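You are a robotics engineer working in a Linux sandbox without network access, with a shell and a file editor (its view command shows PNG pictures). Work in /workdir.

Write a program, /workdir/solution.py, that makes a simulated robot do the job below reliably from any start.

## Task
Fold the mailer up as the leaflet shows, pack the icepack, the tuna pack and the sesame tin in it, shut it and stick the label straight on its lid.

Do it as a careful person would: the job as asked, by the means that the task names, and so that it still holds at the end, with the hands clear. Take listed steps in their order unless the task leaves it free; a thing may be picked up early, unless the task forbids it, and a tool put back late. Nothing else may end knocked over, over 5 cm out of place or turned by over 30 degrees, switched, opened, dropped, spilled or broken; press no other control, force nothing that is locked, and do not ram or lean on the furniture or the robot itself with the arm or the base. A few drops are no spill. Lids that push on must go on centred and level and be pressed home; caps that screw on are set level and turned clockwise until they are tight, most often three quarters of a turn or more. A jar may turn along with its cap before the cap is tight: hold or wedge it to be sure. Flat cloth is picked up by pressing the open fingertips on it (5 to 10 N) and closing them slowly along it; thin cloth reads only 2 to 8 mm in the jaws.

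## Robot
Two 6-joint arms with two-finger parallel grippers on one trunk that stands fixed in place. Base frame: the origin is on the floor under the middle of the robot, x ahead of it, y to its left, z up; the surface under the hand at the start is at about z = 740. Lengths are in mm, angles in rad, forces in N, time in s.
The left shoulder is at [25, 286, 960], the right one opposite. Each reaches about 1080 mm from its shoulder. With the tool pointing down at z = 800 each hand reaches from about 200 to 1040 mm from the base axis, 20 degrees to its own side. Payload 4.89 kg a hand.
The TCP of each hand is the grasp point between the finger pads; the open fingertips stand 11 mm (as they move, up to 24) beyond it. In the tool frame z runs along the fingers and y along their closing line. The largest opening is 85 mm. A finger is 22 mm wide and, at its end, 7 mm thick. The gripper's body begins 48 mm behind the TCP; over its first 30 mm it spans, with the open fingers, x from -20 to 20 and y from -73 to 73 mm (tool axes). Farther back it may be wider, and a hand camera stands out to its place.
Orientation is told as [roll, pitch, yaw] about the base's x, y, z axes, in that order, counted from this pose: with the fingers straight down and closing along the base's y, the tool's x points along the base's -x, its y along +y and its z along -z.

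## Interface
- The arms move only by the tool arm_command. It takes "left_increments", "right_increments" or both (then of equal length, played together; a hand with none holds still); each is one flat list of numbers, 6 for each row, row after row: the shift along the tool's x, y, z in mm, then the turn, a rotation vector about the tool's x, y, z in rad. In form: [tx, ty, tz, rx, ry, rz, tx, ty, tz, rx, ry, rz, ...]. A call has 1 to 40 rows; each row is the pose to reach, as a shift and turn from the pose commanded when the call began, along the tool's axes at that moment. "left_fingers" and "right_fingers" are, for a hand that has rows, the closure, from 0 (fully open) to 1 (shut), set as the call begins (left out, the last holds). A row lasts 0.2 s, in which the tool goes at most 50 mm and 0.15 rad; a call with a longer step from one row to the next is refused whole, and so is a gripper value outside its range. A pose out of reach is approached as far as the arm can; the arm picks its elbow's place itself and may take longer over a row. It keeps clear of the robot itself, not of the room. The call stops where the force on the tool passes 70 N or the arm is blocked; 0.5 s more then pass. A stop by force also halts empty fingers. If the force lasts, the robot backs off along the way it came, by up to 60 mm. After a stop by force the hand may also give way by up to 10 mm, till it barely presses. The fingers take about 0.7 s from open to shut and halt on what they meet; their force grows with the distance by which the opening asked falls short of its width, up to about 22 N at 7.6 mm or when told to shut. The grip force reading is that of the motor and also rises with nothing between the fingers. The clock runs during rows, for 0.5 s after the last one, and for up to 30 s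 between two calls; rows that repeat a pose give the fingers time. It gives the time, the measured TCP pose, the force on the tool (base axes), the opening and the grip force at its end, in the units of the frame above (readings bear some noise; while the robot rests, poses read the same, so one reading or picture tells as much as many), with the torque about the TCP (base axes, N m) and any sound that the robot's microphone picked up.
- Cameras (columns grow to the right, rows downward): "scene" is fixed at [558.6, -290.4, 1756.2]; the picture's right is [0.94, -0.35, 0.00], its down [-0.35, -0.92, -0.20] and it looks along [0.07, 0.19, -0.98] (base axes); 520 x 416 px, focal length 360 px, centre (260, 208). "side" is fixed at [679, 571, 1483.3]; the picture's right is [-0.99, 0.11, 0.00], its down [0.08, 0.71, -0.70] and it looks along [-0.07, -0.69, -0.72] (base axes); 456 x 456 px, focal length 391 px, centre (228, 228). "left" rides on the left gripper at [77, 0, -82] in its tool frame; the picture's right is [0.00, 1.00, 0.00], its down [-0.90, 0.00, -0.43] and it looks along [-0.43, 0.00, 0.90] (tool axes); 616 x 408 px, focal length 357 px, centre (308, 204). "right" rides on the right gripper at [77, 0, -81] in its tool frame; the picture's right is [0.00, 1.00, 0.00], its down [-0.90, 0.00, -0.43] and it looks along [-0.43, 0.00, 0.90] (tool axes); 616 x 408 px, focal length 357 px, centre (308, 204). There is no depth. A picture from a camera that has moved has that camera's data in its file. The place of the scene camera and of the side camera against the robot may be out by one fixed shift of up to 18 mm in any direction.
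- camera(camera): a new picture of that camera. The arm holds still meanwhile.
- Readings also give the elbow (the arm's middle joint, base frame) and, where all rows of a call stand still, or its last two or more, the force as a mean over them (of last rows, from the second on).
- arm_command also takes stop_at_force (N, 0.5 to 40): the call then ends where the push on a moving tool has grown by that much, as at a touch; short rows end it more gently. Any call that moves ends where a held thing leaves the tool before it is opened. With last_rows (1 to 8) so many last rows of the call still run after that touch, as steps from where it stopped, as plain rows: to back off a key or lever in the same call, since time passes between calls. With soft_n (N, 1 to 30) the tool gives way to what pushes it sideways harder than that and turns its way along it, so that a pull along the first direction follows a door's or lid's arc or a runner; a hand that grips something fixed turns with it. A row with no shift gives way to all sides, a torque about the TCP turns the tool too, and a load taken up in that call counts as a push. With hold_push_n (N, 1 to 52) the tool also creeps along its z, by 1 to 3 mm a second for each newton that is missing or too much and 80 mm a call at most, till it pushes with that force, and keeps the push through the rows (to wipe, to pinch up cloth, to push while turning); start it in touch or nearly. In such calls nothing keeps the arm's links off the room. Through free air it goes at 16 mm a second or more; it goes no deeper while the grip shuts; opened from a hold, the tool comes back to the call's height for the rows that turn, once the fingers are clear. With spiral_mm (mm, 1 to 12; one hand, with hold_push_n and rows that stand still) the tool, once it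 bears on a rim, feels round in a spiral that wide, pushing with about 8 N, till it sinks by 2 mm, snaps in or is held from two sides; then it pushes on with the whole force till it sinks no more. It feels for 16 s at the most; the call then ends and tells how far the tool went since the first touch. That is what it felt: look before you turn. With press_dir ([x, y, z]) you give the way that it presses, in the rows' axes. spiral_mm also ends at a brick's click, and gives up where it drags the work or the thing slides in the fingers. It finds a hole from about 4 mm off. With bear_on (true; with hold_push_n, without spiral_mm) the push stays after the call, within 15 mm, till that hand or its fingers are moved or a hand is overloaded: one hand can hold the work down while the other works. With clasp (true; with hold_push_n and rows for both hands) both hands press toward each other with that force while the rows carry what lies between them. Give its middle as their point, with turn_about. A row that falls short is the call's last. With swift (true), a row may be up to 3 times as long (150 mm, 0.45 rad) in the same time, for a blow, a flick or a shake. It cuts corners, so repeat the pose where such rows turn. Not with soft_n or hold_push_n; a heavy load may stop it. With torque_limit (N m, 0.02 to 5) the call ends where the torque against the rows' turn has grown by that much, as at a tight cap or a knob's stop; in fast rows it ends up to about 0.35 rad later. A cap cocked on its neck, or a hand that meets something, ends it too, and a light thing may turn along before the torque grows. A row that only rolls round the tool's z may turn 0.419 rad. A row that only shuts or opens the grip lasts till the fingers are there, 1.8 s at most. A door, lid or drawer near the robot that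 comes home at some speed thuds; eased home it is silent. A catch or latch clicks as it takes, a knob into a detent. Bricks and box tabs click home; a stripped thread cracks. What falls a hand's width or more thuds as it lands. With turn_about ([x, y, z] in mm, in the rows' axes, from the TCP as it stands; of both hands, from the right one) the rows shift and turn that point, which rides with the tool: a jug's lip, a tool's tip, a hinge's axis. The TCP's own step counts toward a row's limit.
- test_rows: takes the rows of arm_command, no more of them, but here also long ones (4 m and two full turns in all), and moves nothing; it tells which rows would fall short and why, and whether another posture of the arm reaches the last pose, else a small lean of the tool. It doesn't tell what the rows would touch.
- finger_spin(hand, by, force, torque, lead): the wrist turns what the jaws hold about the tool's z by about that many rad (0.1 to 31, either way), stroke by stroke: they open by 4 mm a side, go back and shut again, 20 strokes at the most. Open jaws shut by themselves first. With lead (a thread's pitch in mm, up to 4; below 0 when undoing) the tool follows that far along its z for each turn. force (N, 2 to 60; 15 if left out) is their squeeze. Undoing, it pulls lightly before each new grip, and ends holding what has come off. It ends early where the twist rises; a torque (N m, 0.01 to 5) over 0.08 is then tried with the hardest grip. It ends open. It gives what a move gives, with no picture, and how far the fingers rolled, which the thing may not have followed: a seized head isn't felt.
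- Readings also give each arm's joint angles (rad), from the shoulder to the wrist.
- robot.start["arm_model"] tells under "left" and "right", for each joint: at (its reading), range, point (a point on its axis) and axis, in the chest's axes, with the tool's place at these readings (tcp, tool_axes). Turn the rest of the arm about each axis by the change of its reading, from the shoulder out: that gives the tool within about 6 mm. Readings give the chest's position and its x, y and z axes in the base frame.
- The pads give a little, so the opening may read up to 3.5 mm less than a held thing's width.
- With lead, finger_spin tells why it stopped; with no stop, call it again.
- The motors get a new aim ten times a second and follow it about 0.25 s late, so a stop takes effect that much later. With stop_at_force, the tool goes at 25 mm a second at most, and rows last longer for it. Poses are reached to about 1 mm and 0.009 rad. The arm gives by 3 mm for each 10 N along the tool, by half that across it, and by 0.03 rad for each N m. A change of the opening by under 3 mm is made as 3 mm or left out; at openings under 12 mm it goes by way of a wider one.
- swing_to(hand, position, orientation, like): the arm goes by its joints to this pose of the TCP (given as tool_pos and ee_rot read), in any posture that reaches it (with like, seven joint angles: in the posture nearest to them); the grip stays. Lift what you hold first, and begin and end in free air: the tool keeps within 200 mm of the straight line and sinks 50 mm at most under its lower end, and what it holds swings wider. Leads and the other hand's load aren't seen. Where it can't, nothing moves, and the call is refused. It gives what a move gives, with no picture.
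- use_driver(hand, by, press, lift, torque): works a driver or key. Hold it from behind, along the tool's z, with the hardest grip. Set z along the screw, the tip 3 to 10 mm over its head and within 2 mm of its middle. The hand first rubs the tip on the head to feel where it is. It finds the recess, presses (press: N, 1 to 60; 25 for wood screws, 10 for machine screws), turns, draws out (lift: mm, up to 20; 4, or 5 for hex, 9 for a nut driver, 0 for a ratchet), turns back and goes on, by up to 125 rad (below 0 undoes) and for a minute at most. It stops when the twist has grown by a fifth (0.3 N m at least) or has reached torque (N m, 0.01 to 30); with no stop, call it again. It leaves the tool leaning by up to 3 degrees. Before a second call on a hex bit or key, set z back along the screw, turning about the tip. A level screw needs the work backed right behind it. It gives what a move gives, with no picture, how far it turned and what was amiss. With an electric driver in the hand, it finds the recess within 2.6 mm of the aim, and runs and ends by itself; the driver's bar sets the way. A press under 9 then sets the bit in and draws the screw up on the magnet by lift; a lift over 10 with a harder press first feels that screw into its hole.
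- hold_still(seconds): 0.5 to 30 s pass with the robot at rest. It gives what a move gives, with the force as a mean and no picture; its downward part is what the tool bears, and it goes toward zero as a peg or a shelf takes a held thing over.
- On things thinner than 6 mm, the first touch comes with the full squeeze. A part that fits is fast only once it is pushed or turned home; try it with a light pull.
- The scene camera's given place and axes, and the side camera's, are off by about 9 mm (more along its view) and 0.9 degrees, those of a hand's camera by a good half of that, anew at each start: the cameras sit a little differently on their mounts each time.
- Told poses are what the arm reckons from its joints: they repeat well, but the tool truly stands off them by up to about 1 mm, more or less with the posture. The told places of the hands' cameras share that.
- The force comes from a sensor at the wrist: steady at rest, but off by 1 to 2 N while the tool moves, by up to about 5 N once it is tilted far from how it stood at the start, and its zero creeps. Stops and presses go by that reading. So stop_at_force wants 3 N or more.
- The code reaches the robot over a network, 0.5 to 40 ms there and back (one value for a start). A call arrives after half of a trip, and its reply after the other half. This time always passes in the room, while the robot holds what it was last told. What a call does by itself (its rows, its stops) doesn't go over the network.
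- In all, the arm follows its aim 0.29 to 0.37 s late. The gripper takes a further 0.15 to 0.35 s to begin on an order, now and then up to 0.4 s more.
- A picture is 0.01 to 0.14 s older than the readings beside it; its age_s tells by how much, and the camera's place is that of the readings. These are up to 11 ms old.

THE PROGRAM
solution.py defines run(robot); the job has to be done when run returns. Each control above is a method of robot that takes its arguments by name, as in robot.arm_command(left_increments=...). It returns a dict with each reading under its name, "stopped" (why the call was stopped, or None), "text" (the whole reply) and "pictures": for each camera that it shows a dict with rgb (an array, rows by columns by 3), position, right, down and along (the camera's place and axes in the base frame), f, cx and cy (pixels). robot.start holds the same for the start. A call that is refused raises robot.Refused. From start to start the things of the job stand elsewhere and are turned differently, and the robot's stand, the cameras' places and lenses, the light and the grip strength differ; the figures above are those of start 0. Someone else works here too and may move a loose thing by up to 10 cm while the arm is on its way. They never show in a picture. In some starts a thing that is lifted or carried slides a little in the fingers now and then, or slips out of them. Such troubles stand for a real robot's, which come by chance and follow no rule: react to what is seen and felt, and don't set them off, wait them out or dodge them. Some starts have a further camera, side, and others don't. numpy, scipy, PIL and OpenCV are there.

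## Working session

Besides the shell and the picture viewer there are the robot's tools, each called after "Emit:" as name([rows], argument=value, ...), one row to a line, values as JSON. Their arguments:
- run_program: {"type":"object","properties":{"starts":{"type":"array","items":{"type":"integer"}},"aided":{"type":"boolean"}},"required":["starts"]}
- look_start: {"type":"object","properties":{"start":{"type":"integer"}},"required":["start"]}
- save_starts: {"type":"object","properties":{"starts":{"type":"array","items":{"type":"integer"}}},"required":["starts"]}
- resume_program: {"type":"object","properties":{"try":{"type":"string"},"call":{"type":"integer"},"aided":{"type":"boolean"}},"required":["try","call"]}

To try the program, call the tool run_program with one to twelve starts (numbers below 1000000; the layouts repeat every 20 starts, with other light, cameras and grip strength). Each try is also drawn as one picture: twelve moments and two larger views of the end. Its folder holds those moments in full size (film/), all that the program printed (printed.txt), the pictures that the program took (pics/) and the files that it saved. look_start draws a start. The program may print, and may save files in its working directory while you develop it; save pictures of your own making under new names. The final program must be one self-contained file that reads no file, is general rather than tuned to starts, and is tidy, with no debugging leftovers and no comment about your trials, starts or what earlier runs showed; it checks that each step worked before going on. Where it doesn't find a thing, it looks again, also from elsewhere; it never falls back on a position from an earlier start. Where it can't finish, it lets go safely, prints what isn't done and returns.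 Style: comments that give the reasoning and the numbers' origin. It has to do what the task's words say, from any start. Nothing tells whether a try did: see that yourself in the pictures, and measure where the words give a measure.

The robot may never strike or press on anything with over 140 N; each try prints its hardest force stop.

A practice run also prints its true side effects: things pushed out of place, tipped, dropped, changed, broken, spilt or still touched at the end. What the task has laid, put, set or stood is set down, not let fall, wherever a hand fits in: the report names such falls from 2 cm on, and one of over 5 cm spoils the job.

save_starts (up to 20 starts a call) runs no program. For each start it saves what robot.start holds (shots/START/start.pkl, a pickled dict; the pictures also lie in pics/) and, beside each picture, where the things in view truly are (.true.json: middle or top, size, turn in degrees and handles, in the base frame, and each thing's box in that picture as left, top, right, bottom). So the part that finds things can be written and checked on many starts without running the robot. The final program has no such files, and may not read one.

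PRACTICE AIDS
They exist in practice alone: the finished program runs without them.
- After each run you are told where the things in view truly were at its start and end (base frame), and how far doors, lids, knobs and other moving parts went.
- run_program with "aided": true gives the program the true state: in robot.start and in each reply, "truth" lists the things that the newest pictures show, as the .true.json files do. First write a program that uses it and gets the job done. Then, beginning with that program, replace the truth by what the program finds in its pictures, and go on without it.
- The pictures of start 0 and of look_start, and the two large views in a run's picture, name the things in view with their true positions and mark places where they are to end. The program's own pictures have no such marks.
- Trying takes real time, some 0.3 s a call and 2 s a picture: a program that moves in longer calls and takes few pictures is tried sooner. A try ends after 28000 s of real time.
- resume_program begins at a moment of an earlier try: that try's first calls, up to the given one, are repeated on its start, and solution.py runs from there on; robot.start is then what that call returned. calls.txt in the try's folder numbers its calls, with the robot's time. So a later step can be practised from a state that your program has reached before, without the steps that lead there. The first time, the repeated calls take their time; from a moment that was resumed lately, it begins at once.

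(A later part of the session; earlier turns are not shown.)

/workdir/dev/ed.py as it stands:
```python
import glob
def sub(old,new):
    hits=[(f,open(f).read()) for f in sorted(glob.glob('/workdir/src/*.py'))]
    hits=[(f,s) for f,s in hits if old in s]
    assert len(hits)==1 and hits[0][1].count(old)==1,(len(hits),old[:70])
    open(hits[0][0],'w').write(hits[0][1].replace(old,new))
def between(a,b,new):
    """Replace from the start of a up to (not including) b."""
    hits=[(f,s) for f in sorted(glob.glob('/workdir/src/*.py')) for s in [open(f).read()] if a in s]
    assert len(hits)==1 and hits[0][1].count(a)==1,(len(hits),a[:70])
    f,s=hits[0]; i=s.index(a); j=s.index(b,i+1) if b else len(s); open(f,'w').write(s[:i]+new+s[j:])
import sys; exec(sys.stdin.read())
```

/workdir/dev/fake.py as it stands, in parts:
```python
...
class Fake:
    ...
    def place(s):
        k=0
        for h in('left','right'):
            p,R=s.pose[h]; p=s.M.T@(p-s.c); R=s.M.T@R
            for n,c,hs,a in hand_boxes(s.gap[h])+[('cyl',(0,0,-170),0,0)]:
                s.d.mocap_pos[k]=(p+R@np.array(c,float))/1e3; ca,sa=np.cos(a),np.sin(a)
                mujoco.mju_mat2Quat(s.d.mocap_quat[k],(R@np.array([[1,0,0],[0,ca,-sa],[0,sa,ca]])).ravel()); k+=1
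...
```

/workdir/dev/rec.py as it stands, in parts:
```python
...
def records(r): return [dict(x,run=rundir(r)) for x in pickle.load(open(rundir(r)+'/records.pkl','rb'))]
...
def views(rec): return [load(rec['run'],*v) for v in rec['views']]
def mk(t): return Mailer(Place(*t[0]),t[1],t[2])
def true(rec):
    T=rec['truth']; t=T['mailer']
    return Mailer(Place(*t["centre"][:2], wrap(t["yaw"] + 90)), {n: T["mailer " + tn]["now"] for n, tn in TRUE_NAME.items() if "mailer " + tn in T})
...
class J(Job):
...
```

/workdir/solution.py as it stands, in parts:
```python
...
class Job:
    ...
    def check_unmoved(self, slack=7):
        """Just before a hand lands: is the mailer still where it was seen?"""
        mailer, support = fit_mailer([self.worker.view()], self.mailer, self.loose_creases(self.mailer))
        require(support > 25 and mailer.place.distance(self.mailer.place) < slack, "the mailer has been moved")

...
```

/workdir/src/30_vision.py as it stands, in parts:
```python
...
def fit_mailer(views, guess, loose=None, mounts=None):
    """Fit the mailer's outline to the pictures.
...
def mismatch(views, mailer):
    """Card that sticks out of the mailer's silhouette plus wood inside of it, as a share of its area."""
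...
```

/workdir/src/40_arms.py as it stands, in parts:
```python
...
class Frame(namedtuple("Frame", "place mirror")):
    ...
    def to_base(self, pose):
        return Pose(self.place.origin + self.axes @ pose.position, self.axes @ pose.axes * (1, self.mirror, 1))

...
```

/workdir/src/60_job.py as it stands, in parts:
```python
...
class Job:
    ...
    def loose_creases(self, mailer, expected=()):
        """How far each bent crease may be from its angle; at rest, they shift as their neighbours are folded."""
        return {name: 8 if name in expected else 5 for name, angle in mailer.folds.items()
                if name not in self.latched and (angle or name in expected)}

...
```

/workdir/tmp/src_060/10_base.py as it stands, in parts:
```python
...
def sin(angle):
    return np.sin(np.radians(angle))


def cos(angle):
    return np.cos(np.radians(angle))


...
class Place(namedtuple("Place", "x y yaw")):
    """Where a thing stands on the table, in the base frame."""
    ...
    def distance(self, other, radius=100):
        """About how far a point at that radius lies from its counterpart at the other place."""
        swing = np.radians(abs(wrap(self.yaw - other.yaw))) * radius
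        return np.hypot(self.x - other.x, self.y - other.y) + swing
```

```bash
cd /workdir && python3 dev/rec.py <<'EOF'
import os
n=0
for d in sorted(glob.glob('/workdir/runs/05[5-9]*')+glob.glob('/workdir/runs/060*')+glob.glob('/workdir/runs/071*')):
    name=os.path.basename(d)
    if not os.path.exists(d+'/records.pkl'): continue
    L=open(d+'/log.txt').read().split('\n')
    for r in records(name):
        if r['kind']!='check_unmoved': continue
        n+=1
        i=[i for i,l in enumerate(L) if f"check_unmoved@{r['views'][0][0]} " in l][0]
        dist=float(L[i].split()[-1]); sup=int(re.search(r'support=(\d+)',L[i]).group(1))
        if dist<4.5 and sup>45: continue
        try: vs=views(r)
        except Exception as e: print(name,'noload'); continue
        m=mk(r['before'])
        try: e=np.subtract(m.place,true(r).place)
        except Exception: e=None
        print(name,r['views'][0][0],L[i-1].split()[1],'dist',dist,'sup',sup,'misfit %.4f'%mismatch(vs,m),e, 'ALARM' if 'SETBACK' in L[i+1] else '')
print(n)
EOF
```

```text
055_start20 128 slide:1014 dist 8.2 sup 103 misfit 0.0098 [ 0.4  0.7 -0.6] 
055_start24 146 slide:1014 dist 5.2 sup 136 misfit 0.0078 [-0.5 -0.5  0.1] 
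057_start26 10 slide:1026 dist 10.6 sup 47 misfit 0.0288 [ -3.7 -13.2  -0.3] 
057_start28 10 slide:1026 dist 13.8 sup 94 misfit 0.0351 [ 0.6 10.1 -0.5] 
057_start30 126 slide:1026 dist 6.0 sup 103 misfit 0.0064 [-0.3 -0.2 -0.3] 
057_start40 10 slide:1026 dist 14.0 sup 85 misfit 0.0433 [-0.9 -0.4  0.8] 
058_start27 127 slide:1043 dist 4.5 sup 133 misfit 0.0044 [-0.2  0.5 -0.1] 
058_start33 16 slide:1043 dist 11.8 sup 69 misfit 0.0296 [-5.1 -5.4 -1.2] 
058_start33 34 slide:1043 dist 5.5 sup 89 misfit 0.0031 [-5.3 -3.1 -1.1] 
058_start33 159 slide:1043 dist 6.1 sup 131 misfit 0.0125 [ 0.3  0.1 -0.7] 
058_start33 168 slide:1043 dist 7.1 sup 125 misfit 0.0128 [ 0.   0.3 -0.6] 
058_start36 10 slide:1043 dist 3.9 sup 45 misfit 0.0038 [-0.9  0.8  0. ] 
058_start39 10 slide:1043 dist 11.9 sup 44 misfit 0.0273 [ 2.7 -3.3 -2.8] 
058_start39 22 slide:1043 dist 11.0 sup 43 misfit 0.0255 [ 1.2 -2.6 -2.9] 
058_start39 139 slide:1043 dist 4.9 sup 122 misfit 0.0059 [ 1.   0.4 -0. ] 
058_start58 138 pinch_front_wall:1012 dist 4.5 sup 113 misfit 0.0056 [-0.   0.3 -0.1] 
059_start200 137 slide:1064 dist 9.1 sup 101 misfit 0.0129 None 
059_start209 10 slide:1064 dist 4.8 sup 146 misfit 0.0033 None 
059_start213 10 slide:1064 dist 4.5 sup 85 misfit 0.0052 None 
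059_start213 158 slide:1064 dist 4.7 sup 117 misfit 0.0056 None 
059_start215 16 slide:1064 dist 8.3 sup 142 misfit 0.0124 None 
059_start215 34 slide:1064 dist 7.8 sup 141 misfit 0.0114 None 
060_start202 136 slide:1064 dist 5.0 sup 127 misfit 0.0057 None 
060_start208 10 slide:1064 dist 5.2 sup 76 misfit 0.0079 None 
060_start212 10 slide:1064 dist 5.6 sup 127 misfit 0.0045 None 
060_start212 140 slide:1064 dist 6.3 sup 96 misfit 0.0105 None 
060_start212 149 slide:1064 dist 7.4 sup 107 misfit 0.0084 None 
060_start217 10 slide:1064 dist 7.8 sup 56 misfit 0.0151 None 
060_start219 128 slide:1064 dist 4.9 sup 113 misfit 0.0046 None 
071_start502 153 hold_down:1041 dist 4.8 sup 104 misfit 0.0025 [1.7 0.1 0.2] 
457
```

```bash
cd /workdir && python3 dev/rec.py <<'EOF'
import os
def verdict(j,vs,slack=7):
    m,n=fit_mailer(vs,j.mailer,j.loose_creases(j.mailer)); d=m.place.distance(j.mailer.place)
    a,b=mismatch(vs,j.mailer),mismatch(vs,m)
    return (n>25 and d<slack), (n>25 and d<slack) or a<min(b,0.01)+0.005, d,a,b
res={}
for d in sorted(glob.glob('/workdir/runs/055*0')+glob.glob('/workdir/runs/058_start33')+glob.glob('/workdir/runs/059*')+glob.glob('/workdir/runs/060*')+glob.glob('/workdir/runs/071*')):
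    name=os.path.basename(d)
    for i,r in enumerate(records(name)):
        if r['kind']!='check_unmoved' or r['views'][0][0]<37: continue
        vs=views(r); m=mk(r['before']); j=J(m); j.latched={n for n,a in m.folds.items() if a==90}
        v=verdict(j,vs); res.setdefault(0,[]).append(v[:2])
        if v[2]>5.5: print(name,r['views'][0][0],v[:2],'%.1f %.4f %.4f'%v[2:])
        for k in (9,14,25,60):
            a=i*67; p=m.place; j.mailer=m._replace(place=Place(*p.to_base((k*cos(a),k*sin(a),0))[:2],p.yaw))
            res.setdefault(k,[]).append(verdict(j,vs)[:2])
for k,v in res.items(): print(k,len(v),'taken as unmoved old/new',np.sum(v,axis=0))
EOF
```

```text
055_start20 128 (np.False_, np.False_) 7.9 0.0098 0.0016
058_start33 159 (np.True_, np.True_) 6.1 0.0125 0.0006
058_start33 168 (np.False_, np.False_) 7.1 0.0128 0.0014
059_start200 137 (np.False_, np.False_) 9.1 0.0129 0.0021
060_start212 140 (np.True_, np.True_) 6.3 0.0105 0.0026
060_start212 149 (np.False_, np.False_) 7.4 0.0084 0.0017
0 213 taken as unmoved old/new [209 209]
9 213 taken as unmoved old/new [0 0]
14 213 taken as unmoved old/new [0 0]
25 213 taken as unmoved old/new [0 0]
60 213 taken as unmoved old/new [0 0]
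```

```bash
cd /workdir && python3 dev/ed.py <<'EOF'
sub('''    def check_unmoved(self, slack=7):
        """Just before a hand lands: is the mailer still where it was seen?"""
''','''    def check_unmoved(self, slack=12):
        """Just before a hand lands: is the mailer still where it was seen?"""
        # In a single picture, the brown edge of a wall seen edge-on can put the fit out by 9 mm.
''')
EOF
dev/build final && awk 'length>120' solution.py; cp solution.py tmp/final_072.py; diff tmp/final_069.py solution.py
```

```text
loads
1006c1006
<     def check_unmoved(self, slack=7):
---
>     def check_unmoved(self, slack=12):
1007a1008
>         # In a single picture, the brown edge of a wall seen edge-on can put the fit out by 9 mm.
```

Emit:
run_program(starts=[622,603,605,606,617])

```text
start 622: the program ran to its end; ended at 937 s after 461 calls; force stops 0; side effects: none; picture: runs/072_start622/film.png
truly, at the start (base frame, mm): mailer middle [442.0, 150.0, 741.0], turned -91.0 degrees; icepack middle [605.0, 452.0, 752.0], turned -138.0 degrees; mailer inside top [446.0, 149.0, 743.0], turned -91.0 degrees; tuna pack middle [493.0, 574.0, 752.0], turned -138.0 degrees; sesame tin middle [549.0, 513.0, 752.0], turned -138.0 degrees; label middle [582.0, -248.0, 815.0], turned -59.0 degrees; goods tray middle [549.0, 513.0, 744.0], turned -138.0 degrees; mailer left inner wall middle [445.0, 349.0, 741.0], turned to -0.0 degrees (shut 90.0, open 0.0); mailer right back ear middle [525.0, 41.0, 741.0], turned to 0.0 degrees (shut 90.0, open 0.0); mailer right lid wing middle [611.0, 44.0, 741.0], turned to 0.0 degrees (shut 90.0, open 0.0); mailer left wall top middle [444.0, 311.0, 741.0], turned to -0.0 degrees (shut 90.0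, open 0.0); mailer back wall middle [528.0, 148.0, 741.0], turned to -0.0 degrees (shut 90.0, open 0.0); mailer lid middle [613.0, 147.0, 741.0], turned to -0.0 degrees (shut 90.0, open 0.0); mailer right outer wall middle [440.0, 26.0, 741.0], turned to -0.0 degrees (shut 90.0, open 0.0); mailer right wall top middle [439.0, -12.0, 741.0], turned to -0.0 degrees (shut 90.0, open 0.0); mailer left outer wall middle [444.0, 273.0, 741.0], turned to -0.0 degrees (shut 90.0, open 0.0)
truly, at the end (base frame, mm): mailer middle [505.0, 169.0, 741.0], turned -95.0 degrees; icepack middle [503.0, 172.0, 751.0], turned 85.0 degrees; mailer inside top [509.0, 168.0, 743.0], turned -95.0 degrees; tuna pack middle [505.0, 169.0, 767.0], turned 86.0 degrees; sesame tin middle [504.0, 169.0, 783.0], turned -143.0 degrees; label middle [503.0, 146.0, 811.0], turned -95.0 degrees; mailer right wall top middle [497.0, 84.0, 812.0], turned to 86.8 degrees (shut 90.0, open 0.0); mailer left wall top middle [513.0, 253.0, 811.0], turned to 92.6 degrees (shut 90.0, open 0.0); mailer left lid wing middle [514.0, 243.0, 784.0], turned to 93.8 degrees (shut 90.0, open 0.0); mailer left front ear middle [484.0, 256.0, 775.0], turned to 89.5 degrees (shut 90.0, open 0.0); mailer right lid wing middle [500.0, 93.0, 784.0], turned to 93.2 degrees (shut 90.0, open 0.0); mailer right front ear middle [468.0, 87.0, 775.0], turned to 89.5 degrees (shut 90.0, open 0.0); mailer left outer wall middle [513.0, 257.0, 777.0], turned to 89.6 degrees (shut 90.0, open 0.0); mailer right outer wall middle [497.0, 80.0, 777.0], turned to 89.6 degrees (shut 90.0, open 0.0); mailer right inner wall middle [497.0, 88.0, 778.0], turned to 92.6 degrees (shut 90.0, open 0.0); mailer left inner wall middle [512.0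, 250.0, 777.0], turned to 86.8 degrees (shut 90.0, open 0.0)
truly, parts that move: mailer left inner wall turns from 90 (shut) to 0 (open) degrees: -0 at the start, -0 to 106 on the way, 86.8 at the end; mailer right back ear turns from 90 (shut) to 0 (open) degrees: 0 at the start, -41 to 157.6 on the way, 89.5 at the end; mailer right lid wing turns from 90 (shut) to 0 (open) degrees: 0 at the start, -0.4 to 170.2 on the way, 93.2 at the end; mailer left wall top turns from 90 (shut) to 0 (open) degrees: -0 at the start, -0 to 98.4 on the way, 92.6 at the end; mailer back wall turns from 90 (shut) to 0 (open) degrees: -0 at the start, -0 to 152.4 on the way, 91.1 at the end; mailer lid turns from 90 (shut) to 0 (open) degrees: -0 at the start, -68.7 to 91.5 on the way, 91.5 at the end; mailer right outer wall turns from 90 (shut) to 0 (open) degrees: -0 at the start, -0.1 to 90.3 on the way, 89.6 at the end; mailer right wall top turns from 90 (shut) to 0 (open) degrees: -0 at the start, -0 to 93.9 on the way, 86.8 at the end
The mailer is folded, packed, shut and labelled.

start 603: the program ran to its end; ended at 905 s after 449 calls; force stops 0; side effects: none; picture: runs/072_start603/film.png
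truly, at the start (base frame, mm): mailer middle [530.0, -29.0, 741.0], turned -93.0 degrees; icepack middle [795.0, 201.0, 752.0], turned -140.0 degrees; mailer inside top [534.0, -29.0, 743.0], turned -93.0 degrees; tuna pack middle [689.0, 328.0, 752.0], turned -140.0 degrees; sesame tin middle [742.0, 265.0, 752.0], turned -140.0 degrees; label middle [595.0, -463.0, 815.0], turned -75.0 degrees; mailer right lid wing middle [695.0, -141.0, 741.0], turned to 0.0 degrees (shut 90.0, open 0.0); goods tray middle [742.0, 265.0, 744.0], turned -140.0 degrees; label feeder middle [653.0, -447.0, 777.0], turned -75.0 degrees; mailer right back ear middle [609.0, -141.0, 741.0], turned to 0.0 degrees (shut 90.0, open 0.0); mailer left inner wall middle [540.0, 170.0, 741.0], turned to -0.0 degrees (shut 90.0, open 0.0); mailer right inner wall middle [520.0, -228.0, 741.0], turned to -0.0 degrees (shut 90.0, open 0.0); mailer right wall top middle [521.0, -191.0, 741.0], turned to -0.0 degrees (shut 90.0, open 0.0); mailer left wall top middle [538.0, 132.0, 741.0], turned to -0.0 degrees (shut 90.0, open 0.0); mailer right outer wall middle [523.0, -153.0, 741.0], turned to -0.0 degrees (shut 90.0, open 0.0); mailer lid middle [701.0, -38.0, 741.0], turned to -0.0 degrees (shut 90.0, open 0.0)
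truly, at the end (base frame, mm): mailer middle [503.0, 12.0, 741.0], turned -91.0 degrees; icepack middle [503.0, 14.0, 751.0], turned 90.0 degrees; mailer inside top [507.0, 12.0, 743.0], turned -91.0 degrees; tuna pack middle [505.0, 11.0, 767.0], turned 88.0 degrees; sesame tin middle [505.0, 12.0, 783.0], turned -142.0 degrees; label middle [503.0, -10.0, 811.0], turned -91.0 degrees; mailer left wall top middle [504.0, 97.0, 811.0], turned to 93.0 degrees (shut 90.0, open 0.0); mailer right wall top middle [501.0, -74.0, 812.0], turned to 88.1 degrees (shut 90.0, open 0.0); mailer left lid wing middle [506.0, 87.0, 784.0], turned to 93.6 degrees (shut 90.0, open 0.0); mailer right lid wing middle [504.0, -64.0, 784.0], turned to 92.9 degrees (shut 90.0, open 0.0); mailer left front ear middle [475.0, 97.0, 775.0], turned to 89.5 degrees (shut 90.0, open 0.0); mailer right front ear middle [472.0, -73.0, 775.0], turned to 89.4 degrees (shut 90.0, open 0.0); mailer left outer wall middle [504.0, 100.0, 777.0], turned to 89.6 degrees (shut 90.0, open 0.0); mailer right outer wall middle [501.0, -77.0, 777.0], turned to 89.6 degrees (shut 90.0, open 0.0); mailer right inner wall middle [501.0, -70.0, 778.0], turned to 91.3 degrees (shut 90.0, open 0.0); mailer left inner wall middle [504.0, 93.0, 777.0], turned to 86.4 degrees (shut 90.0, open 0.0)
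truly, parts that move: mailer right lid wing turns from 90 (shut) to 0 (open) degrees: 0 at the start, -0.1 to 170.6 on the way, 92.9 at the end; mailer right back ear turns from 90 (shut) to 0 (open) degrees: 0 at the start, -41.5 to 158.3 on the way, 89.5 at the end; mailer left inner wall turns from 90 (shut) to 0 (open) degrees: -0 at the start, -0 to 108.5 on the way, 86.4 at the end; mailer right inner wall turns from 90 (shut) to 0 (open) degrees: -0 at the start, -0.1 to 109.4 on the way, 91.3 at the end; mailer right wall top turns from 90 (shut) to 0 (open) degrees: -0 at the start, -0 to 91.9 on the way, 88.1 at the end; mailer left wall top turns from 90 (shut) to 0 (open) degrees: -0 at the start, -0 to 98.5 on the way, 93 at the end; mailer right outer wall turns from 90 (shut) to 0 (open) degrees: -0 at the start, -0.1 to 90.3 on the way, 89.6 at the end; mailer lid turns from 90 (shut) to 0 (open) degrees: -0 at the start, -69 to 91.5 on the way, 91.5 at the end
The mailer is folded, packed, shut and labelled.

start 605: the program ran to its end; ended at 909 s after 458 calls; force stops 0; side effects: none; picture: runs/072_start605/film.png
truly, at the start (base frame, mm): mailer middle [632.0, -77.0, 741.0], turned -73.0 degrees; icepack middle [742.0, 299.0, 752.0], turned -161.0 degrees; mailer inside top [635.0, -76.0, 743.0], turned -73.0 degrees; tuna pack middle [687.0, 455.0, 752.0], turned -161.0 degrees; sesame tin middle [714.0, 377.0, 752.0], turned -161.0 degrees; label middle [657.0, -388.0, 815.0], turned -95.0 degrees; goods tray middle [714.0, 377.0, 744.0], turned -161.0 degrees; mailer right front ear middle [582.0, -205.0, 741.0], turned to -0.0 degrees (shut 90.0, open 0.0); mailer right wall top middle [679.0, -232.0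, 741.0], turned to -0.0 degrees (shut 90.0, open 0.0); mailer right outer wall middle [668.0, -195.0, 741.0], turned to -0.0 degrees (shut 90.0, open 0.0); mailer right inner wall middle [690.0, -267.0, 741.0], turned to -0.0 degrees (shut 90.0, open 0.0); label feeder middle [717.0, -393.0, 777.0], turned -95.0 degrees; mailer right back ear middle [744.0, -155.0, 741.0], turned to 0.0 degrees (shut 90.0, open 0.0); mailer front wall middle [549.0, -102.0, 741.0], turned to 0.0 degrees (shut 90.0, open 0.0); mailer back wall middle [714.0, -52.0, 741.0], turned to -0.0 degrees (shut 90.0, open 0.0); mailer right lid wing middle [825.0, -125.0, 741.0], turned to 0.0 degrees (shut 90.0, open 0.0)
truly, at the end (base frame, mm): mailer middle [528.0, -8.0, 741.0], turned -90.0 degrees; icepack middle [527.0, -5.0, 751.0], turned 91.0 degrees; tuna pack middle [528.0, -9.0, 767.0], turned 90.0 degrees; sesame tin middle [528.0, -8.0, 783.0], turned -157.0 degrees; label middle [529.0, -31.0, 811.0], turned -90.0 degrees; mailer left wall top middle [528.0, 77.0, 811.0], turned to 92.7 degrees (shut 90.0, open 0.0); mailer right wall top middle [529.0, -93.0, 812.0], turned to 89.6 degrees (shut 90.0, open 0.0); mailer left lid wing middle [530.0, 67.0, 784.0], turned to 93.0 degrees (shut 90.0, open 0.0); mailer left front ear middle [499.0, 77.0, 775.0], turned to 89.5 degrees (shut 90.0, open 0.0); mailer right lid wing middle [531.0, -85.0, 784.0], turned to 91.4 degrees (shut 90.0, open 0.0); mailer right front ear middle [499.0, -93.0, 775.0], turned to 89.4 degrees (shut 90.0, open 0.0); mailer left outer wall middle [528.0, 80.0, 777.0], turned to 89.6 degrees (shut 90.0, open 0.0); mailer right outer wall middle [529.0, -97.0, 777.0], turned to 89.6 degrees (shut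 90.0, open 0.0); mailer left inner wall middle [528.0, 73.0, 777.0], turned to 86.7 degrees (shut 90.0, open 0.0); mailer right inner wall middle [529.0, -90.0, 777.0], turned to 89.8 degrees (shut 90.0, open 0.0); mailer lid middle [528.0, -8.0, 809.0], turned to 91.5 degrees (shut 90.0, open 0.0)
truly, parts that move: mailer right front ear turns from 90 (shut) to 0 (open) degrees: -0 at the start, -27.6 to 157.4 on the way, 89.4 at the end; mailer right wall top turns from 90 (shut) to 0 (open) degrees: -0 at the start, -0 to 93.6 on the way, 89.6 at the end; mailer right outer wall turns from 90 (shut) to 0 (open) degrees: -0 at the start, -0.1 to 90.3 on the way, 89.6 at the end; mailer right inner wall turns from 90 (shut) to 0 (open) degrees: -0 at the start, -0 to 109.1 on the way, 89.8 at the end; mailer right back ear turns from 90 (shut) to 0 (open) degrees: 0 at the start, -40 to 158.6 on the way, 89.5 at the end; mailer front wall turns from 90 (shut) to 0 (open) degrees: 0 at the start, 0 to 149 on the way, 89.3 at the end; mailer back wall turns from 90 (shut) to 0 (open) degrees: -0 at the start, -0 to 152.1 on the way, 91.1 at the end; mailer right lid wing turns from 90 (shut) to 0 (open) degrees: 0 at the start, -0.1 to 167.9 on the way, 91.4 at the end
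The mailer is folded, packed, shut and labelled.

start 606: the program ran to its end; ended at 931 s after 468 calls; force stops 0; side effects: none; picture: runs/072_start606/film.png
truly, at the start (base frame, mm): mailer middle [729.0, -113.0, 741.0], turned -87.0 degrees; icepack middle [711.0, 417.0, 752.0], turned 30.0 degrees; mailer inside top [733.0, -113.0, 743.0], turned -87.0 degrees; tuna pack middle [793.0, 273.0, 752.0], turned 30.0 degrees; sesame tin middle [752.0, 345.0, 752.0], turned 30.0 degrees; label middle [807.0, -489.0, 815.0], turned -62.0 degrees; mailer right front ear middle [649.0, -225.0, 741.0], turned to -0.0 degrees (shut 90.0, open 0.0); mailer right outer wall middle [735.0, -236.0, 741.0], turned to -0.0 degrees (shut 90.0, open 0.0); mailer front wall middle [642.0, -117.0, 741.0], turned to 0.0 degrees (shut 90.0, open 0.0); mailer right wall top middle [737.0, -274.0, 741.0], turned to -0.0 degrees (shut 90.0, open 0.0); mailer right inner wall middle [739.0, -312.0, 741.0], turned to -0.0 degrees (shut 90.0, open 0.0); goods tray middle [752.0, 345.0, 744.0], turned 30.0 degrees; mailer right back ear middle [819.0, -216.0, 741.0], turned to 0.0 degrees (shut 90.0, open 0.0); mailer left front ear middle [638.0, -10.0, 741.0], turned to -0.0 degrees (shut 90.0, open 0.0); mailer left inner wall middle [718.0, 86.0, 741.0], turned to -0.0 degrees (shut 90.0, open 0.0); mailer back wall middle [815.0, -108.0, 741.0], turned to -0.0 degrees (shut 90.0, open 0.0)
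truly, at the end (base frame, mm): mailer middle [619.0, -32.0, 741.0], turned -91.0 degrees; icepack middle [620.0, -25.0, 751.0], turned -91.0 degrees; mailer inside top [623.0, -32.0, 743.0], turned -91.0 degrees; tuna pack middle [620.0, -32.0, 767.0], turned -91.0 degrees; sesame tin middle [620.0, -32.0, 783.0], turned 26.0 degrees; label middle [620.0, -56.0, 811.0], turned -91.0 degrees; mailer left wall top middle [621.0, 53.0, 812.0], turned to 88.1 degrees (shut 90.0, open 0.0); mailer right wall top middle [617.0, -117.0, 812.0], turned to 88.0 degrees (shut 90.0, open 0.0); mailer left lid wing middle [623.0, 44.0, 784.0], turned to 91.9 degrees (shut 90.0, open 0.0); mailer right lid wing middle [620.0, -108.0, 784.0], turned to 93.2 degrees (shut 90.0, open 0.0); mailer left front ear middle [592.0, 54.0, 775.0], turned to 89.5 degrees (shut 90.0, open 0.0); mailer right front ear middle [588.0, -117.0, 775.0], turned to 89.5 degrees (shut 90.0, open 0.0); mailer left outer wall middle [621.0, 56.0, 777.0], turned to 89.6 degrees (shut 90.0, open 0.0); mailer right outer wall middle [617.0, -121.0, 777.0], turned to 89.6 degrees (shut 90.0, open 0.0); mailer left inner wall middle [621.0, 49.0, 778.0], turned to 91.3 degrees (shut 90.0, open 0.0); mailer right inner wall middle [618.0, -113.0, 778.0], turned to 91.5 degrees (shut 90.0, open 0.0)
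truly, parts that move: mailer right front ear turns from 90 (shut) to 0 (open) degrees: -0 at the start, -26.1 to 159.5 on the way, 89.5 at the end; mailer right outer wall turns from 90 (shut) to 0 (open) degrees: -0 at the start, -0.1 to 90.3 on the way, 89.6 at the end; mailer front wall turns from 90 (shut) to 0 (open) degrees: 0 at the start, 0 to 148.6 on the way, 89.3 at the end; mailer right wall top turns from 90 (shut) to 0 (open) degrees: -0 at the start, -0 to 97 on the way, 88 at the end; mailer right inner wall turns from 90 (shut) to 0 (open) degrees: -0 at the start, -0 to 108.4 on the way, 91.5 at the end; mailer right back ear turns from 90 (shut) to 0 (open) degrees: 0 at the start, -45.7 to 158.1 on the way, 89.5 at the end; mailer left front ear turns from 90 (shut) to 0 (open) degrees: -0 at the start, -26.1 to 159.4 on the way, 89.5 at the end; mailer left inner wall turns from 90 (shut) to 0 (open) degrees: -0 at the start, -0 to 109.3 on the way, 91.3 at the end
The mailer is folded, packed, shut and labelled.

start 617: the program ran to its end; ended at 934 s after 472 calls; force stops 0; side effects: none; picture: runs/072_start617/film.png
truly, at the start (base frame, mm): mailer middle [514.0, 123.0, 741.0], turned -83.0 degrees; icepack middle [576.0, 483.0, 752.0], turned -91.0 degrees; mailer inside top [518.0, 123.0, 743.0], turned -83.0 degrees; tuna pack middle [410.0, 485.0, 752.0], turned -91.0 degrees; sesame tin middle [493.0, 484.0, 752.0], turned -91.0 degrees; label middle [629.0, -214.0, 815.0], turned -100.0 degrees; mailer right front ear middle [443.0, 5.0, 741.0], turned to -0.0 degrees (shut 90.0, open 0.0); mailer right outer wall middle [529.0, 0.0, 741.0], turned to -0.0 degrees (shut 90.0, open 0.0); mailer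 right wall top middle [534.0, -38.0, 741.0], turned to -0.0 degrees (shut 90.0, open 0.0); mailer front wall middle [428.0, 112.0, 741.0], turned to 0.0 degrees (shut 90.0, open 0.0); goods tray middle [493.0, 484.0, 744.0], turned -91.0 degrees; mailer right inner wall middle [539.0, -75.0, 741.0], turned to -0.0 degrees (shut 90.0, open 0.0); mailer right back ear middle [612.0, 27.0, 741.0], turned to 0.0 degrees (shut 90.0, open 0.0); mailer back wall middle [600.0, 134.0, 741.0], turned to -0.0 degrees (shut 90.0, open 0.0); mailer left front ear middle [416.0, 219.0, 741.0], turned to -0.0 degrees (shut 90.0, open 0.0); mailer left outer wall middle [499.0, 245.0, 741.0], turned to -0.0 degrees (shut 90.0, open 0.0)
truly, at the end (base frame, mm): mailer middle [506.0, 60.0, 741.0], turned -95.0 degrees; icepack middle [507.0, 64.0, 751.0], turned -96.0 degrees; mailer inside top [510.0, 60.0, 743.0], turned -95.0 degrees; tuna pack middle [508.0, 58.0, 767.0], turned -94.0 degrees; sesame tin middle [508.0, 60.0, 783.0], turned -95.0 degrees; label middle [504.0, 38.0, 811.0], turned -95.0 degrees; mailer left wall top middle [513.0, 145.0, 811.0], turned to 93.3 degrees (shut 90.0, open 0.0); mailer right wall top middle [499.0, -25.0, 811.0], turned to 93.5 degrees (shut 90.0, open 0.0); mailer left lid wing middle [514.0, 136.0, 784.0], turned to 92.9 degrees (shut 90.0, open 0.0); mailer left front ear middle [484.0, 148.0, 775.0], turned to 89.5 degrees (shut 90.0, open 0.0); mailer right lid wing middle [502.0, -14.0, 784.0], turned to 95.4 degrees (shut 90.0, open 0.0); mailer right front ear middle [469.0, -22.0, 775.0], turned to 89.5 degrees (shut 90.0, open 0.0); mailer left outer wall middle [513.0, 149.0, 777.0], turned to 89.6 degrees (shut 90.0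, open 0.0); mailer right outer wall middle [498.0, -28.0, 777.0], turned to 89.6 degrees (shut 90.0, open 0.0); mailer left inner wall middle [512.0, 141.0, 777.0], turned to 86.1 degrees (shut 90.0, open 0.0); mailer right inner wall middle [499.0, -21.0, 777.0], turned to 85.9 degrees (shut 90.0, open 0.0)
truly, parts that move: mailer right front ear turns from 90 (shut) to 0 (open) degrees: -0 at the start, -27.9 to 157.8 on the way, 89.5 at the end; mailer right outer wall turns from 90 (shut) to 0 (open) degrees: -0 at the start, -0.1 to 90.3 on the way, 89.6 at the end; mailer right wall top turns from 90 (shut) to 0 (open) degrees: -0 at the start, -0.1 to 98.1 on the way, 93.5 at the end; mailer front wall turns from 90 (shut) to 0 (open) degrees: 0 at the start, 0 to 149.3 on the way, 89.3 at the end; mailer right inner wall turns from 90 (shut) to 0 (open) degrees: -0 at the start, -0 to 108.9 on the way, 85.9 at the end; mailer right back ear turns from 90 (shut) to 0 (open) degrees: 0 at the start, -46.4 to 160.1 on the way, 89.5 at the end; mailer back wall turns from 90 (shut) to 0 (open) degrees: -0 at the start, -0 to 153.7 on the way, 91.1 at the end; mailer left front ear turns from 90 (shut) to 0 (open) degrees: -0 at the start, -27.9 to 159.7 on the way, 89.5 at the end
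The mailer is folded, packed, shut and labelled.
```

```bash
cd /workdir; cmp solution.py tmp/final_072.py && echo same; ls runs | tail -6
```

```text
same
071_start502
072_start603
072_start605
072_start606
072_start617
072_start622
```

Emit:
run_program(starts=[607,610,614,618,619])

```text
start 607: the program ran to its end; ended at 930 s after 459 calls; force stops 0; side effects: none; picture: runs/073_start607/film.png
truly, at the start (base frame, mm): mailer middle [532.0, 47.0, 741.0], turned -96.0 degrees; icepack middle [723.0, 343.0, 752.0], turned -173.0 degrees; mailer inside top [536.0, 46.0, 743.0], turned -96.0 degrees; tuna pack middle [703.0, 507.0, 752.0], turned -173.0 degrees; sesame tin middle [713.0, 425.0, 752.0], turned -173.0 degrees; label middle [661.0, -269.0, 815.0], turned -96.0 degrees; goods tray middle [713.0, 425.0, 744.0], turned -173.0 degrees; mailer right back ear middle [606.0, -69.0, 741.0], turned to 0.0 degrees (shut 90.0, open 0.0); mailer right lid wing middle [691.0, -72.0, 741.0], turned to 0.0 degrees (shut 90.0, open 0.0); label feeder middle [721.0, -275.0, 777.0], turned -96.0 degrees; mailer right wall top middle [516.0, -114.0, 741.0], turned to -0.0 degrees (shut 90.0, open 0.0); mailer right outer wall middle [519.0, -76.0, 741.0], turned to -0.0 degrees (shut 90.0, open 0.0); mailer right inner wall middle [512.0, -152.0, 741.0], turned to -0.0 degrees (shut 90.0, open 0.0); mailer back wall middle [618.0, 38.0, 741.0], turned to -0.0 degrees (shut 90.0, open 0.0); mailer lid middle [702.0, 30.0, 741.0], turned to -0.0 degrees (shut 90.0, open 0.0); mailer left inner wall middle [551.0, 245.0, 741.0], turned to -0.0 degrees (shut 90.0, open 0.0)
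truly, at the end (base frame, mm): mailer middle [507.0, -1.0, 741.0], turned -93.0 degrees; icepack middle [509.0, 4.0, 751.0], turned 87.0 degrees; mailer inside top [511.0, -1.0, 743.0], turned -93.0 degrees; tuna pack middle [510.0, -2.0, 767.0], turned 88.0 degrees; sesame tin middle [508.0, 3.0, 783.0], turned -174.0 degrees; label middle [506.0, -24.0, 811.0], turned -93.0 degrees; mailer right wall top middle [502.0, -86.0, 812.0], turned to 89.6 degrees (shut 90.0, open 0.0); mailer left wall top middle [512.0, 84.0, 812.0], turned to 88.0 degrees (shut 90.0, open 0.0); mailer right front ear middle [473.0, -84.0, 775.0], turned to 89.5 degrees (shut 90.0, open 0.0); mailer right lid wing middle [505.0, -76.0, 784.0], turned to 93.9 degrees (shut 90.0, open 0.0); mailer left lid wing middle [513.0, 75.0, 784.0], turned to 92.3 degrees (shut 90.0, open 0.0); mailer left front ear middle [483.0, 86.0, 775.0], turned to 89.5 degrees (shut 90.0, open 0.0); mailer right outer wall middle [502.0, -89.0, 777.0], turned to 89.6 degrees (shut 90.0, open 0.0); mailer left outer wall middle [512.0, 88.0, 777.0], turned to 89.6 degrees (shut 90.0, open 0.0); mailer right inner wall middle [502.0, -82.0, 777.0], turned to 89.8 degrees (shut 90.0, open 0.0); mailer left inner wall middle [512.0, 80.0, 778.0], turned to 91.4 degrees (shut 90.0, open 0.0)
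truly, parts that move: mailer right back ear turns from 90 (shut) to 0 (open) degrees: 0 at the start, -49.6 to 159 on the way, 89.5 at the end; mailer right lid wing turns from 90 (shut) to 0 (open) degrees: 0 at the start, 0 to 169.7 on the way, 93.9 at the end; mailer right wall top turns from 90 (shut) to 0 (open) degrees: -0 at the start, -0.1 to 98.2 on the way, 89.6 at the end; mailer right outer wall turns from 90 (shut) to 0 (open) degrees: -0 at the start, -0.1 to 90.3 on the way, 89.6 at the end; mailer right inner wall turns from 90 (shut) to 0 (open) degrees: -0 at the start, -0.1 to 108.4 on the way, 89.8 at the end; mailer back wall turns from 90 (shut) to 0 (open) degrees: -0 at the start, -0 to 154.6 on the way, 91.1 at the end; mailer lid turns from 90 (shut) to 0 (open) degrees: -0 at the start, -68.6 to 91.5 on the way, 91.5 at the end; mailer left inner wall turns from 90 (shut) to 0 (open) degrees: -0 at the start, -0 to 108.6 on the way, 91.4 at the end
The mailer is folded, packed, shut and labelled.

start 610: the program ran to its end; ended at 891 s after 449 calls; force stops 0; side effects: none; picture: runs/073_start610/film.png
truly, at the start (base frame, mm): mailer middle [483.0, -58.0, 741.0], turned -78.0 degrees; icepack middle [774.0, 331.0, 752.0], turned -103.0 degrees; mailer inside top [487.0, -58.0, 743.0], turned -78.0 degrees; tuna pack middle [612.0, 368.0, 752.0], turned -103.0 degrees; sesame tin middle [693.0, 350.0, 752.0], turned -103.0 degrees; label middle [607.0, -350.0, 815.0], turned -86.0 degrees; mailer right outer wall middle [508.0, -179.0, 741.0], turned to -0.0 degrees (shut 90.0, open 0.0); mailer right wall top middle [516.0, -217.0, 741.0], turned to -0.0 degrees (shut 90.0, open 0.0); mailer right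 back ear middle [588.0, -147.0, 741.0], turned to 0.0 degrees (shut 90.0, open 0.0); mailer right inner wall middle [523.0, -254.0, 741.0], turned to -0.0 degrees (shut 90.0, open 0.0); mailer right front ear middle [421.0, -181.0, 741.0], turned to -0.0 degrees (shut 90.0, open 0.0); mailer back wall middle [568.0, -41.0, 741.0], turned to -0.0 degrees (shut 90.0, open 0.0); goods tray middle [693.0, 350.0, 744.0], turned -103.0 degrees; mailer right lid wing middle [671.0, -125.0, 741.0], turned to 0.0 degrees (shut 90.0, open 0.0); mailer front wall middle [399.0, -76.0, 741.0], turned to 0.0 degrees (shut 90.0, open 0.0); label feeder middle [666.0, -346.0, 777.0], turned -86.0 degrees
truly, at the end (base frame, mm): mailer middle [506.0, 70.0, 741.0], turned -90.0 degrees; icepack middle [507.0, 77.0, 751.0], turned -90.0 degrees; mailer inside top [510.0, 70.0, 743.0], turned -90.0 degrees; tuna pack middle [506.0, 71.0, 767.0], turned -91.0 degrees; sesame tin middle [507.0, 71.0, 783.0], turned -102.0 degrees; label middle [507.0, 48.0, 811.0], turned -90.0 degrees; mailer right wall top middle [506.0, -15.0, 811.0], turned to 93.2 degrees (shut 90.0, open 0.0); mailer left wall top middle [506.0, 155.0, 811.0], turned to 93.2 degrees (shut 90.0, open 0.0); mailer right lid wing middle [509.0, -6.0, 784.0], turned to 93.2 degrees (shut 90.0, open 0.0); mailer right front ear middle [477.0, -15.0, 775.0], turned to 89.5 degrees (shut 90.0, open 0.0); mailer left lid wing middle [509.0, 146.0, 784.0], turned to 92.2 degrees (shut 90.0, open 0.0); mailer left front ear middle [477.0, 155.0, 775.0], turned to 89.5 degrees (shut 90.0, open 0.0); mailer right outer wall middle [506.0, -18.0, 777.0], turned to 89.6 degrees (shut 90.0, open 0.0); mailer left outer wall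 middle [506.0, 159.0, 777.0], turned to 89.6 degrees (shut 90.0, open 0.0); mailer right inner wall middle [506.0, -11.0, 777.0], turned to 86.2 degrees (shut 90.0, open 0.0); mailer left inner wall middle [506.0, 151.0, 777.0], turned to 86.2 degrees (shut 90.0, open 0.0)
truly, parts that move: mailer right outer wall turns from 90 (shut) to 0 (open) degrees: -0 at the start, -0.1 to 90.3 on the way, 89.6 at the end; mailer right wall top turns from 90 (shut) to 0 (open) degrees: -0 at the start, -0 to 94.6 on the way, 93.2 at the end; mailer right back ear turns from 90 (shut) to 0 (open) degrees: 0 at the start, -41.3 to 158.5 on the way, 89.5 at the end; mailer right inner wall turns from 90 (shut) to 0 (open) degrees: -0 at the start, -0 to 109.4 on the way, 86.2 at the end; mailer right front ear turns from 90 (shut) to 0 (open) degrees: -0 at the start, -28.9 to 160.2 on the way, 89.5 at the end; mailer back wall turns from 90 (shut) to 0 (open) degrees: -0 at the start, -0 to 152.5 on the way, 91.1 at the end; mailer right lid wing turns from 90 (shut) to 0 (open) degrees: 0 at the start, 0 to 172 on the way, 93.2 at the end; mailer front wall turns from 90 (shut) to 0 (open) degrees: 0 at the start, 0 to 149.9 on the way, 89.3 at the end
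The mailer is folded, packed, shut and labelled.

start 614: the program ran to its end; ended at 932 s after 467 calls; force stops 0; side effects: none; picture: runs/073_start614/film.png
truly, at the start (base frame, mm): mailer middle [513.0, -40.0, 741.0], turned -113.0 degrees; icepack middle [825.0, 329.0, 752.0], turned -48.0 degrees; mailer inside top [517.0, -41.0, 743.0], turned -113.0 degrees; tuna pack middle [700.0, 219.0, 752.0], turned -48.0 degrees; sesame tin middle [763.0, 274.0, 752.0], turned -48.0 degrees; label middle [694.0, -414.0, 815.0], turned -64.0 degrees; mailer right lid wing middle [631.0, -200.0, 741.0], turned to 0.0 degrees (shut 90.0, open 0.0); label feeder middle [748.0, -387.0, 777.0], turned -64.0 degrees; mailer right back ear middle [550.0, -172.0, 741.0], turned to 0.0 degrees (shut 90.0, open 0.0); mailer lid middle [672.0, -106.0, 741.0], turned to -0.0 degrees (shut 90.0, open 0.0); mailer tuck flap middle [746.0, -137.0, 741.0], turned to -0.0 degrees (shut 90.0, open 0.0); mailer back wall middle [593.0, -73.0, 741.0], turned to -0.0 degrees (shut 90.0, open 0.0); mailer right wall top middle [451.0, -189.0, 741.0], turned to -0.0 degrees (shut 90.0, open 0.0); mailer right outer wall middle [466.0, -154.0, 741.0], turned to -0.0 degrees (shut 90.0, open 0.0); mailer right inner wall middle [436.0, -223.0, 741.0], turned to -0.0 degrees (shut 90.0, open 0.0); mailer left inner wall middle [590.0, 144.0, 741.0], turned to -0.0 degrees (shut 90.0, open 0.0)
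truly, at the end (base frame, mm): mailer middle [508.0, -90.0, 741.0], turned -90.0 degrees; icepack middle [508.0, -87.0, 751.0], turned -90.0 degrees; mailer inside top [512.0, -90.0, 743.0], turned -90.0 degrees; tuna pack middle [508.0, -91.0, 767.0], turned -89.0 degrees; sesame tin middle [509.0, -91.0, 783.0], turned -48.0 degrees; label middle [508.0, -113.0, 811.0], turned -90.0 degrees; mailer left wall top middle [508.0, -4.0, 811.0], turned to 93.3 degrees (shut 90.0, open 0.0); mailer right wall top middle [507.0, -175.0, 811.0], turned to 93.4 degrees (shut 90.0, open 0.0); mailer left lid wing middle [510.0, -14.0, 784.0], turned to 92.2 degrees (shut 90.0, open 0.0); mailer left front ear middle [479.0, -4.0, 775.0], turned to 89.5 degrees (shut 90.0, open 0.0); mailer right lid wing middle [509.0, -166.0, 784.0], turned to 92.4 degrees (shut 90.0, open 0.0); mailer right front ear middle [478.0, -174.0, 775.0], turned to 89.5 degrees (shut 90.0, open 0.0); mailer left outer wall middle [508.0, -1.0, 777.0], turned to 89.6 degrees (shut 90.0, open 0.0); mailer right outer wall middle [507.0, -178.0, 777.0], turned to 89.6 degrees (shut 90.0, open 0.0); mailer left inner wall middle [508.0, -8.0, 777.0], turned to 86.1 degrees (shut 90.0, open 0.0); mailer right inner wall middle [507.0, -171.0, 777.0], turned to 86.0 degrees (shut 90.0, open 0.0)
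truly, parts that move: mailer right lid wing turns from 90 (shut) to 0 (open) degrees: 0 at the start, 0 to 169.8 on the way, 92.4 at the end; mailer right back ear turns from 90 (shut) to 0 (open) degrees: 0 at the start, -43.2 to 157.7 on the way, 89.5 at the end; mailer lid turns from 90 (shut) to 0 (open) degrees: -0 at the start, -68.9 to 91.5 on the way, 91.5 at the end; mailer tuck flap turns from 90 (shut) to 0 (open) degrees: -0 at the start, -0.1 to 120.9 on the way, 88.1 at the end; mailer back wall turns from 90 (shut) to 0 (open) degrees: -0 at the start, -0 to 153 on the way, 91.1 at the end; mailer right wall top turns from 90 (shut) to 0 (open) degrees: -0 at the start, -0.1 to 94.7 on the way, 93.4 at the end; mailer right outer wall turns from 90 (shut) to 0 (open) degrees: -0 at the start, -0 to 90.3 on the way, 89.6 at the end; mailer right inner wall turns from 90 (shut) to 0 (open) degrees: -0 at the start, -0 to 109.7 on the way, 86 at the end
The mailer is folded, packed, shut and labelled.

start 618: the program ran to its end; ended at 868 s after 431 calls; force stops 0; side effects: none; picture: runs/073_start618/film.png
truly, at the start (base frame, mm): mailer middle [535.0, -27.0, 741.0], turned -94.0 degrees; icepack middle [762.0, 277.0, 752.0], turned -163.0 degrees; mailer inside top [539.0, -27.0, 743.0], turned -94.0 degrees; tuna pack middle [713.0, 436.0, 752.0], turned -163.0 degrees; sesame tin middle [738.0, 356.0, 752.0], turned -163.0 degrees; label middle [607.0, -457.0, 815.0], turned -104.0 degrees; mailer right back ear middle [612.0, -140.0, 741.0], turned to 0.0 degrees (shut 90.0, open 0.0); mailer right lid wing middle [698.0, -141.0, 741.0], turned to 0.0 degrees (shut 90.0, open 0.0); mailer right wall top middle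 [524.0, -188.0, 741.0], turned to -0.0 degrees (shut 90.0, open 0.0); mailer right inner wall middle [521.0, -226.0, 741.0], turned to -0.0 degrees (shut 90.0, open 0.0); mailer right outer wall middle [527.0, -150.0, 741.0], turned to -0.0 degrees (shut 90.0, open 0.0); mailer back wall middle [622.0, -33.0, 741.0], turned to -0.0 degrees (shut 90.0, open 0.0); mailer lid middle [706.0, -39.0, 741.0], turned to -0.0 degrees (shut 90.0, open 0.0); mailer right front ear middle [443.0, -128.0, 741.0], turned to -0.0 degrees (shut 90.0, open 0.0); mailer tuck flap middle [787.0, -44.0, 741.0], turned to -0.0 degrees (shut 90.0, open 0.0); mailer left inner wall middle [549.0, 172.0, 741.0], turned to -0.0 degrees (shut 90.0, open 0.0)
truly, at the end (base frame, mm): mailer middle [513.0, 3.0, 741.0], turned -91.0 degrees; icepack middle [514.0, 7.0, 751.0], turned 90.0 degrees; mailer inside top [517.0, 3.0, 743.0], turned -91.0 degrees; tuna pack middle [516.0, 3.0, 767.0], turned 90.0 degrees; sesame tin middle [515.0, 4.0, 783.0], turned -164.0 degrees; label middle [513.0, -20.0, 811.0], turned -91.0 degrees; mailer right wall top middle [512.0, -82.0, 812.0], turned to 89.8 degrees (shut 90.0, open 0.0); mailer left wall top middle [514.0, 88.0, 812.0], turned to 88.9 degrees (shut 90.0, open 0.0); mailer left lid wing middle [516.0, 79.0, 784.0], turned to 91.0 degrees (shut 90.0, open 0.0); mailer right lid wing middle [514.0, -73.0, 784.0], turned to 93.6 degrees (shut 90.0, open 0.0); mailer right front ear middle [483.0, -82.0, 775.0], turned to 89.5 degrees (shut 90.0, open 0.0); mailer left front ear middle [485.0, 88.0, 775.0], turned to 89.5 degrees (shut 90.0, open 0.0); mailer right outer wall middle [512.0, -86.0, 777.0], turned to 89.6 degrees (shut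 90.0, open 0.0); mailer left outer wall middle [514.0, 91.0, 777.0], turned to 89.6 degrees (shut 90.0, open 0.0); mailer right inner wall middle [512.0, -79.0, 777.0], turned to 89.6 degrees (shut 90.0, open 0.0); mailer left inner wall middle [514.0, 84.0, 778.0], turned to 90.5 degrees (shut 90.0, open 0.0)
truly, parts that move: mailer right back ear turns from 90 (shut) to 0 (open) degrees: 0 at the start, -47.7 to 159.9 on the way, 89.5 at the end; mailer right lid wing turns from 90 (shut) to 0 (open) degrees: 0 at the start, -0.2 to 170.8 on the way, 93.6 at the end; mailer right wall top turns from 90 (shut) to 0 (open) degrees: -0 at the start, -0 to 98 on the way, 89.8 at the end; mailer right inner wall turns from 90 (shut) to 0 (open) degrees: -0 at the start, -0 to 109.9 on the way, 89.6 at the end; mailer right outer wall turns from 90 (shut) to 0 (open) degrees: -0 at the start, -0.1 to 90.3 on the way, 89.6 at the end; mailer back wall turns from 90 (shut) to 0 (open) degrees: -0 at the start, -0 to 154.1 on the way, 91.1 at the end; mailer lid turns from 90 (shut) to 0 (open) degrees: -0 at the start, -69.3 to 91.5 on the way, 91.5 at the end; mailer right front ear turns from 90 (shut) to 0 (open) degrees: -0 at the start, -26.6 to 158.8 on the way, 89.5 at the end
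The mailer is folded, packed, shut and labelled.

start 619: the program ran to its end; ended at 950 s after 473 calls; force stops 0; side effects: none; picture: runs/073_start619/film.png
truly, at the start (base frame, mm): mailer middle [677.0, -5.0, 741.0], turned -77.0 degrees; icepack middle [755.0, 338.0, 752.0], turned -90.0 degrees; mailer inside top [681.0, -4.0, 743.0], turned -77.0 degrees; tuna pack middle [589.0, 337.0, 752.0], turned -90.0 degrees; sesame tin middle [672.0, 337.0, 752.0], turned -90.0 degrees; label middle [765.0, -362.0, 815.0], turned -100.0 degrees; goods tray middle [672.0, 337.0, 744.0], turned -90.0 degrees; mailer left inner wall middle [632.0, 189.0, 741.0], turned to -0.0 degrees (shut 90.0, open 0.0); mailer right front ear middle [619.0, -129.0, 741.0], turned to -0.0 degrees (shut 90.0, open 0.0); mailer left wall top middle [640.0, 153.0, 741.0], turned to -0.0 degrees (shut 90.0, open 0.0); mailer right inner wall middle [722.0, -199.0, 741.0], turned to -0.0 degrees (shut 90.0, open 0.0); mailer right wall top middle [714.0, -163.0, 741.0], turned to -0.0 degrees (shut 90.0, open 0.0); mailer right outer wall middle [705.0, -125.0, 741.0], turned to -0.0 degrees (shut 90.0, open 0.0); mailer left outer wall middle [649.0, 115.0, 741.0], turned to -0.0 degrees (shut 90.0, open 0.0); mailer left back ear middle [735.0, 119.0, 741.0], turned to 0.0 degrees (shut 90.0, open 0.0); mailer front wall middle [593.0, -25.0, 741.0], turned to 0.0 degrees (shut 90.0, open 0.0)
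truly, at the end (base frame, mm): mailer middle [571.0, -130.0, 741.0], turned -91.0 degrees; icepack middle [573.0, -126.0, 751.0], turned -92.0 degrees; mailer inside top [575.0, -130.0, 743.0], turned -91.0 degrees; tuna pack middle [572.0, -130.0, 767.0], turned -91.0 degrees; sesame tin middle [572.0, -128.0, 783.0], turned -91.0 degrees; label middle [571.0, -154.0, 811.0], turned -92.0 degrees; mailer left wall top middle [573.0, -45.0, 812.0], turned to 89.0 degrees (shut 90.0, open 0.0); mailer right wall top middle [569.0, -216.0, 812.0], turned to 87.6 degrees (shut 90.0, open 0.0); mailer left lid wing middle [575.0, -55.0, 784.0], turned to 92.9 degrees (shut 90.0, open 0.0); mailer left front ear middle [543.0, -45.0, 775.0], turned to 89.5 degrees (shut 90.0, open 0.0); mailer right lid wing middle [571.0, -206.0, 784.0], turned to 92.2 degrees (shut 90.0, open 0.0); mailer right front ear middle [540.0, -215.0, 775.0], turned to 89.5 degrees (shut 90.0, open 0.0); mailer left outer wall middle [573.0, -42.0, 777.0], turned to 89.6 degrees (shut 90.0, open 0.0); mailer right outer wall middle [569.0, -219.0, 777.0], turned to 89.6 degrees (shut 90.0, open 0.0); mailer left inner wall middle [573.0, -49.0, 778.0], turned to 90.4 degrees (shut 90.0, open 0.0); mailer right inner wall middle [569.0, -212.0, 778.0], turned to 91.8 degrees (shut 90.0, open 0.0)
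truly, parts that move: mailer left inner wall turns from 90 (shut) to 0 (open) degrees: -0 at the start, -0.1 to 108.6 on the way, 90.4 at the end; mailer right front ear turns from 90 (shut) to 0 (open) degrees: -0 at the start, -27.8 to 157.7 on the way, 89.5 at the end; mailer left wall top turns from 90 (shut) to 0 (open) degrees: -0 at the start, -0 to 98.6 on the way, 89 at the end; mailer right inner wall turns from 90 (shut) to 0 (open) degrees: -0 at the start, -0 to 108.9 on the way, 91.8 at the end; mailer right wall top turns from 90 (shut) to 0 (open) degrees: -0 at the start, -0 to 98 on the way, 87.6 at the end; mailer right outer wall turns from 90 (shut) to 0 (open) degrees: -0 at the start, -0.1 to 90.3 on the way, 89.6 at the end; mailer left outer wall turns from 90 (shut) to 0 (open) degrees: -0 at the start, -0.1 to 90.3 on the way, 89.6 at the end; mailer left back ear turns from 90 (shut) to 0 (open) degrees: 0 at the start, -46 to 161 on the way, 89.5 at the end
The mailer is folded, packed, shut and labelled.
```

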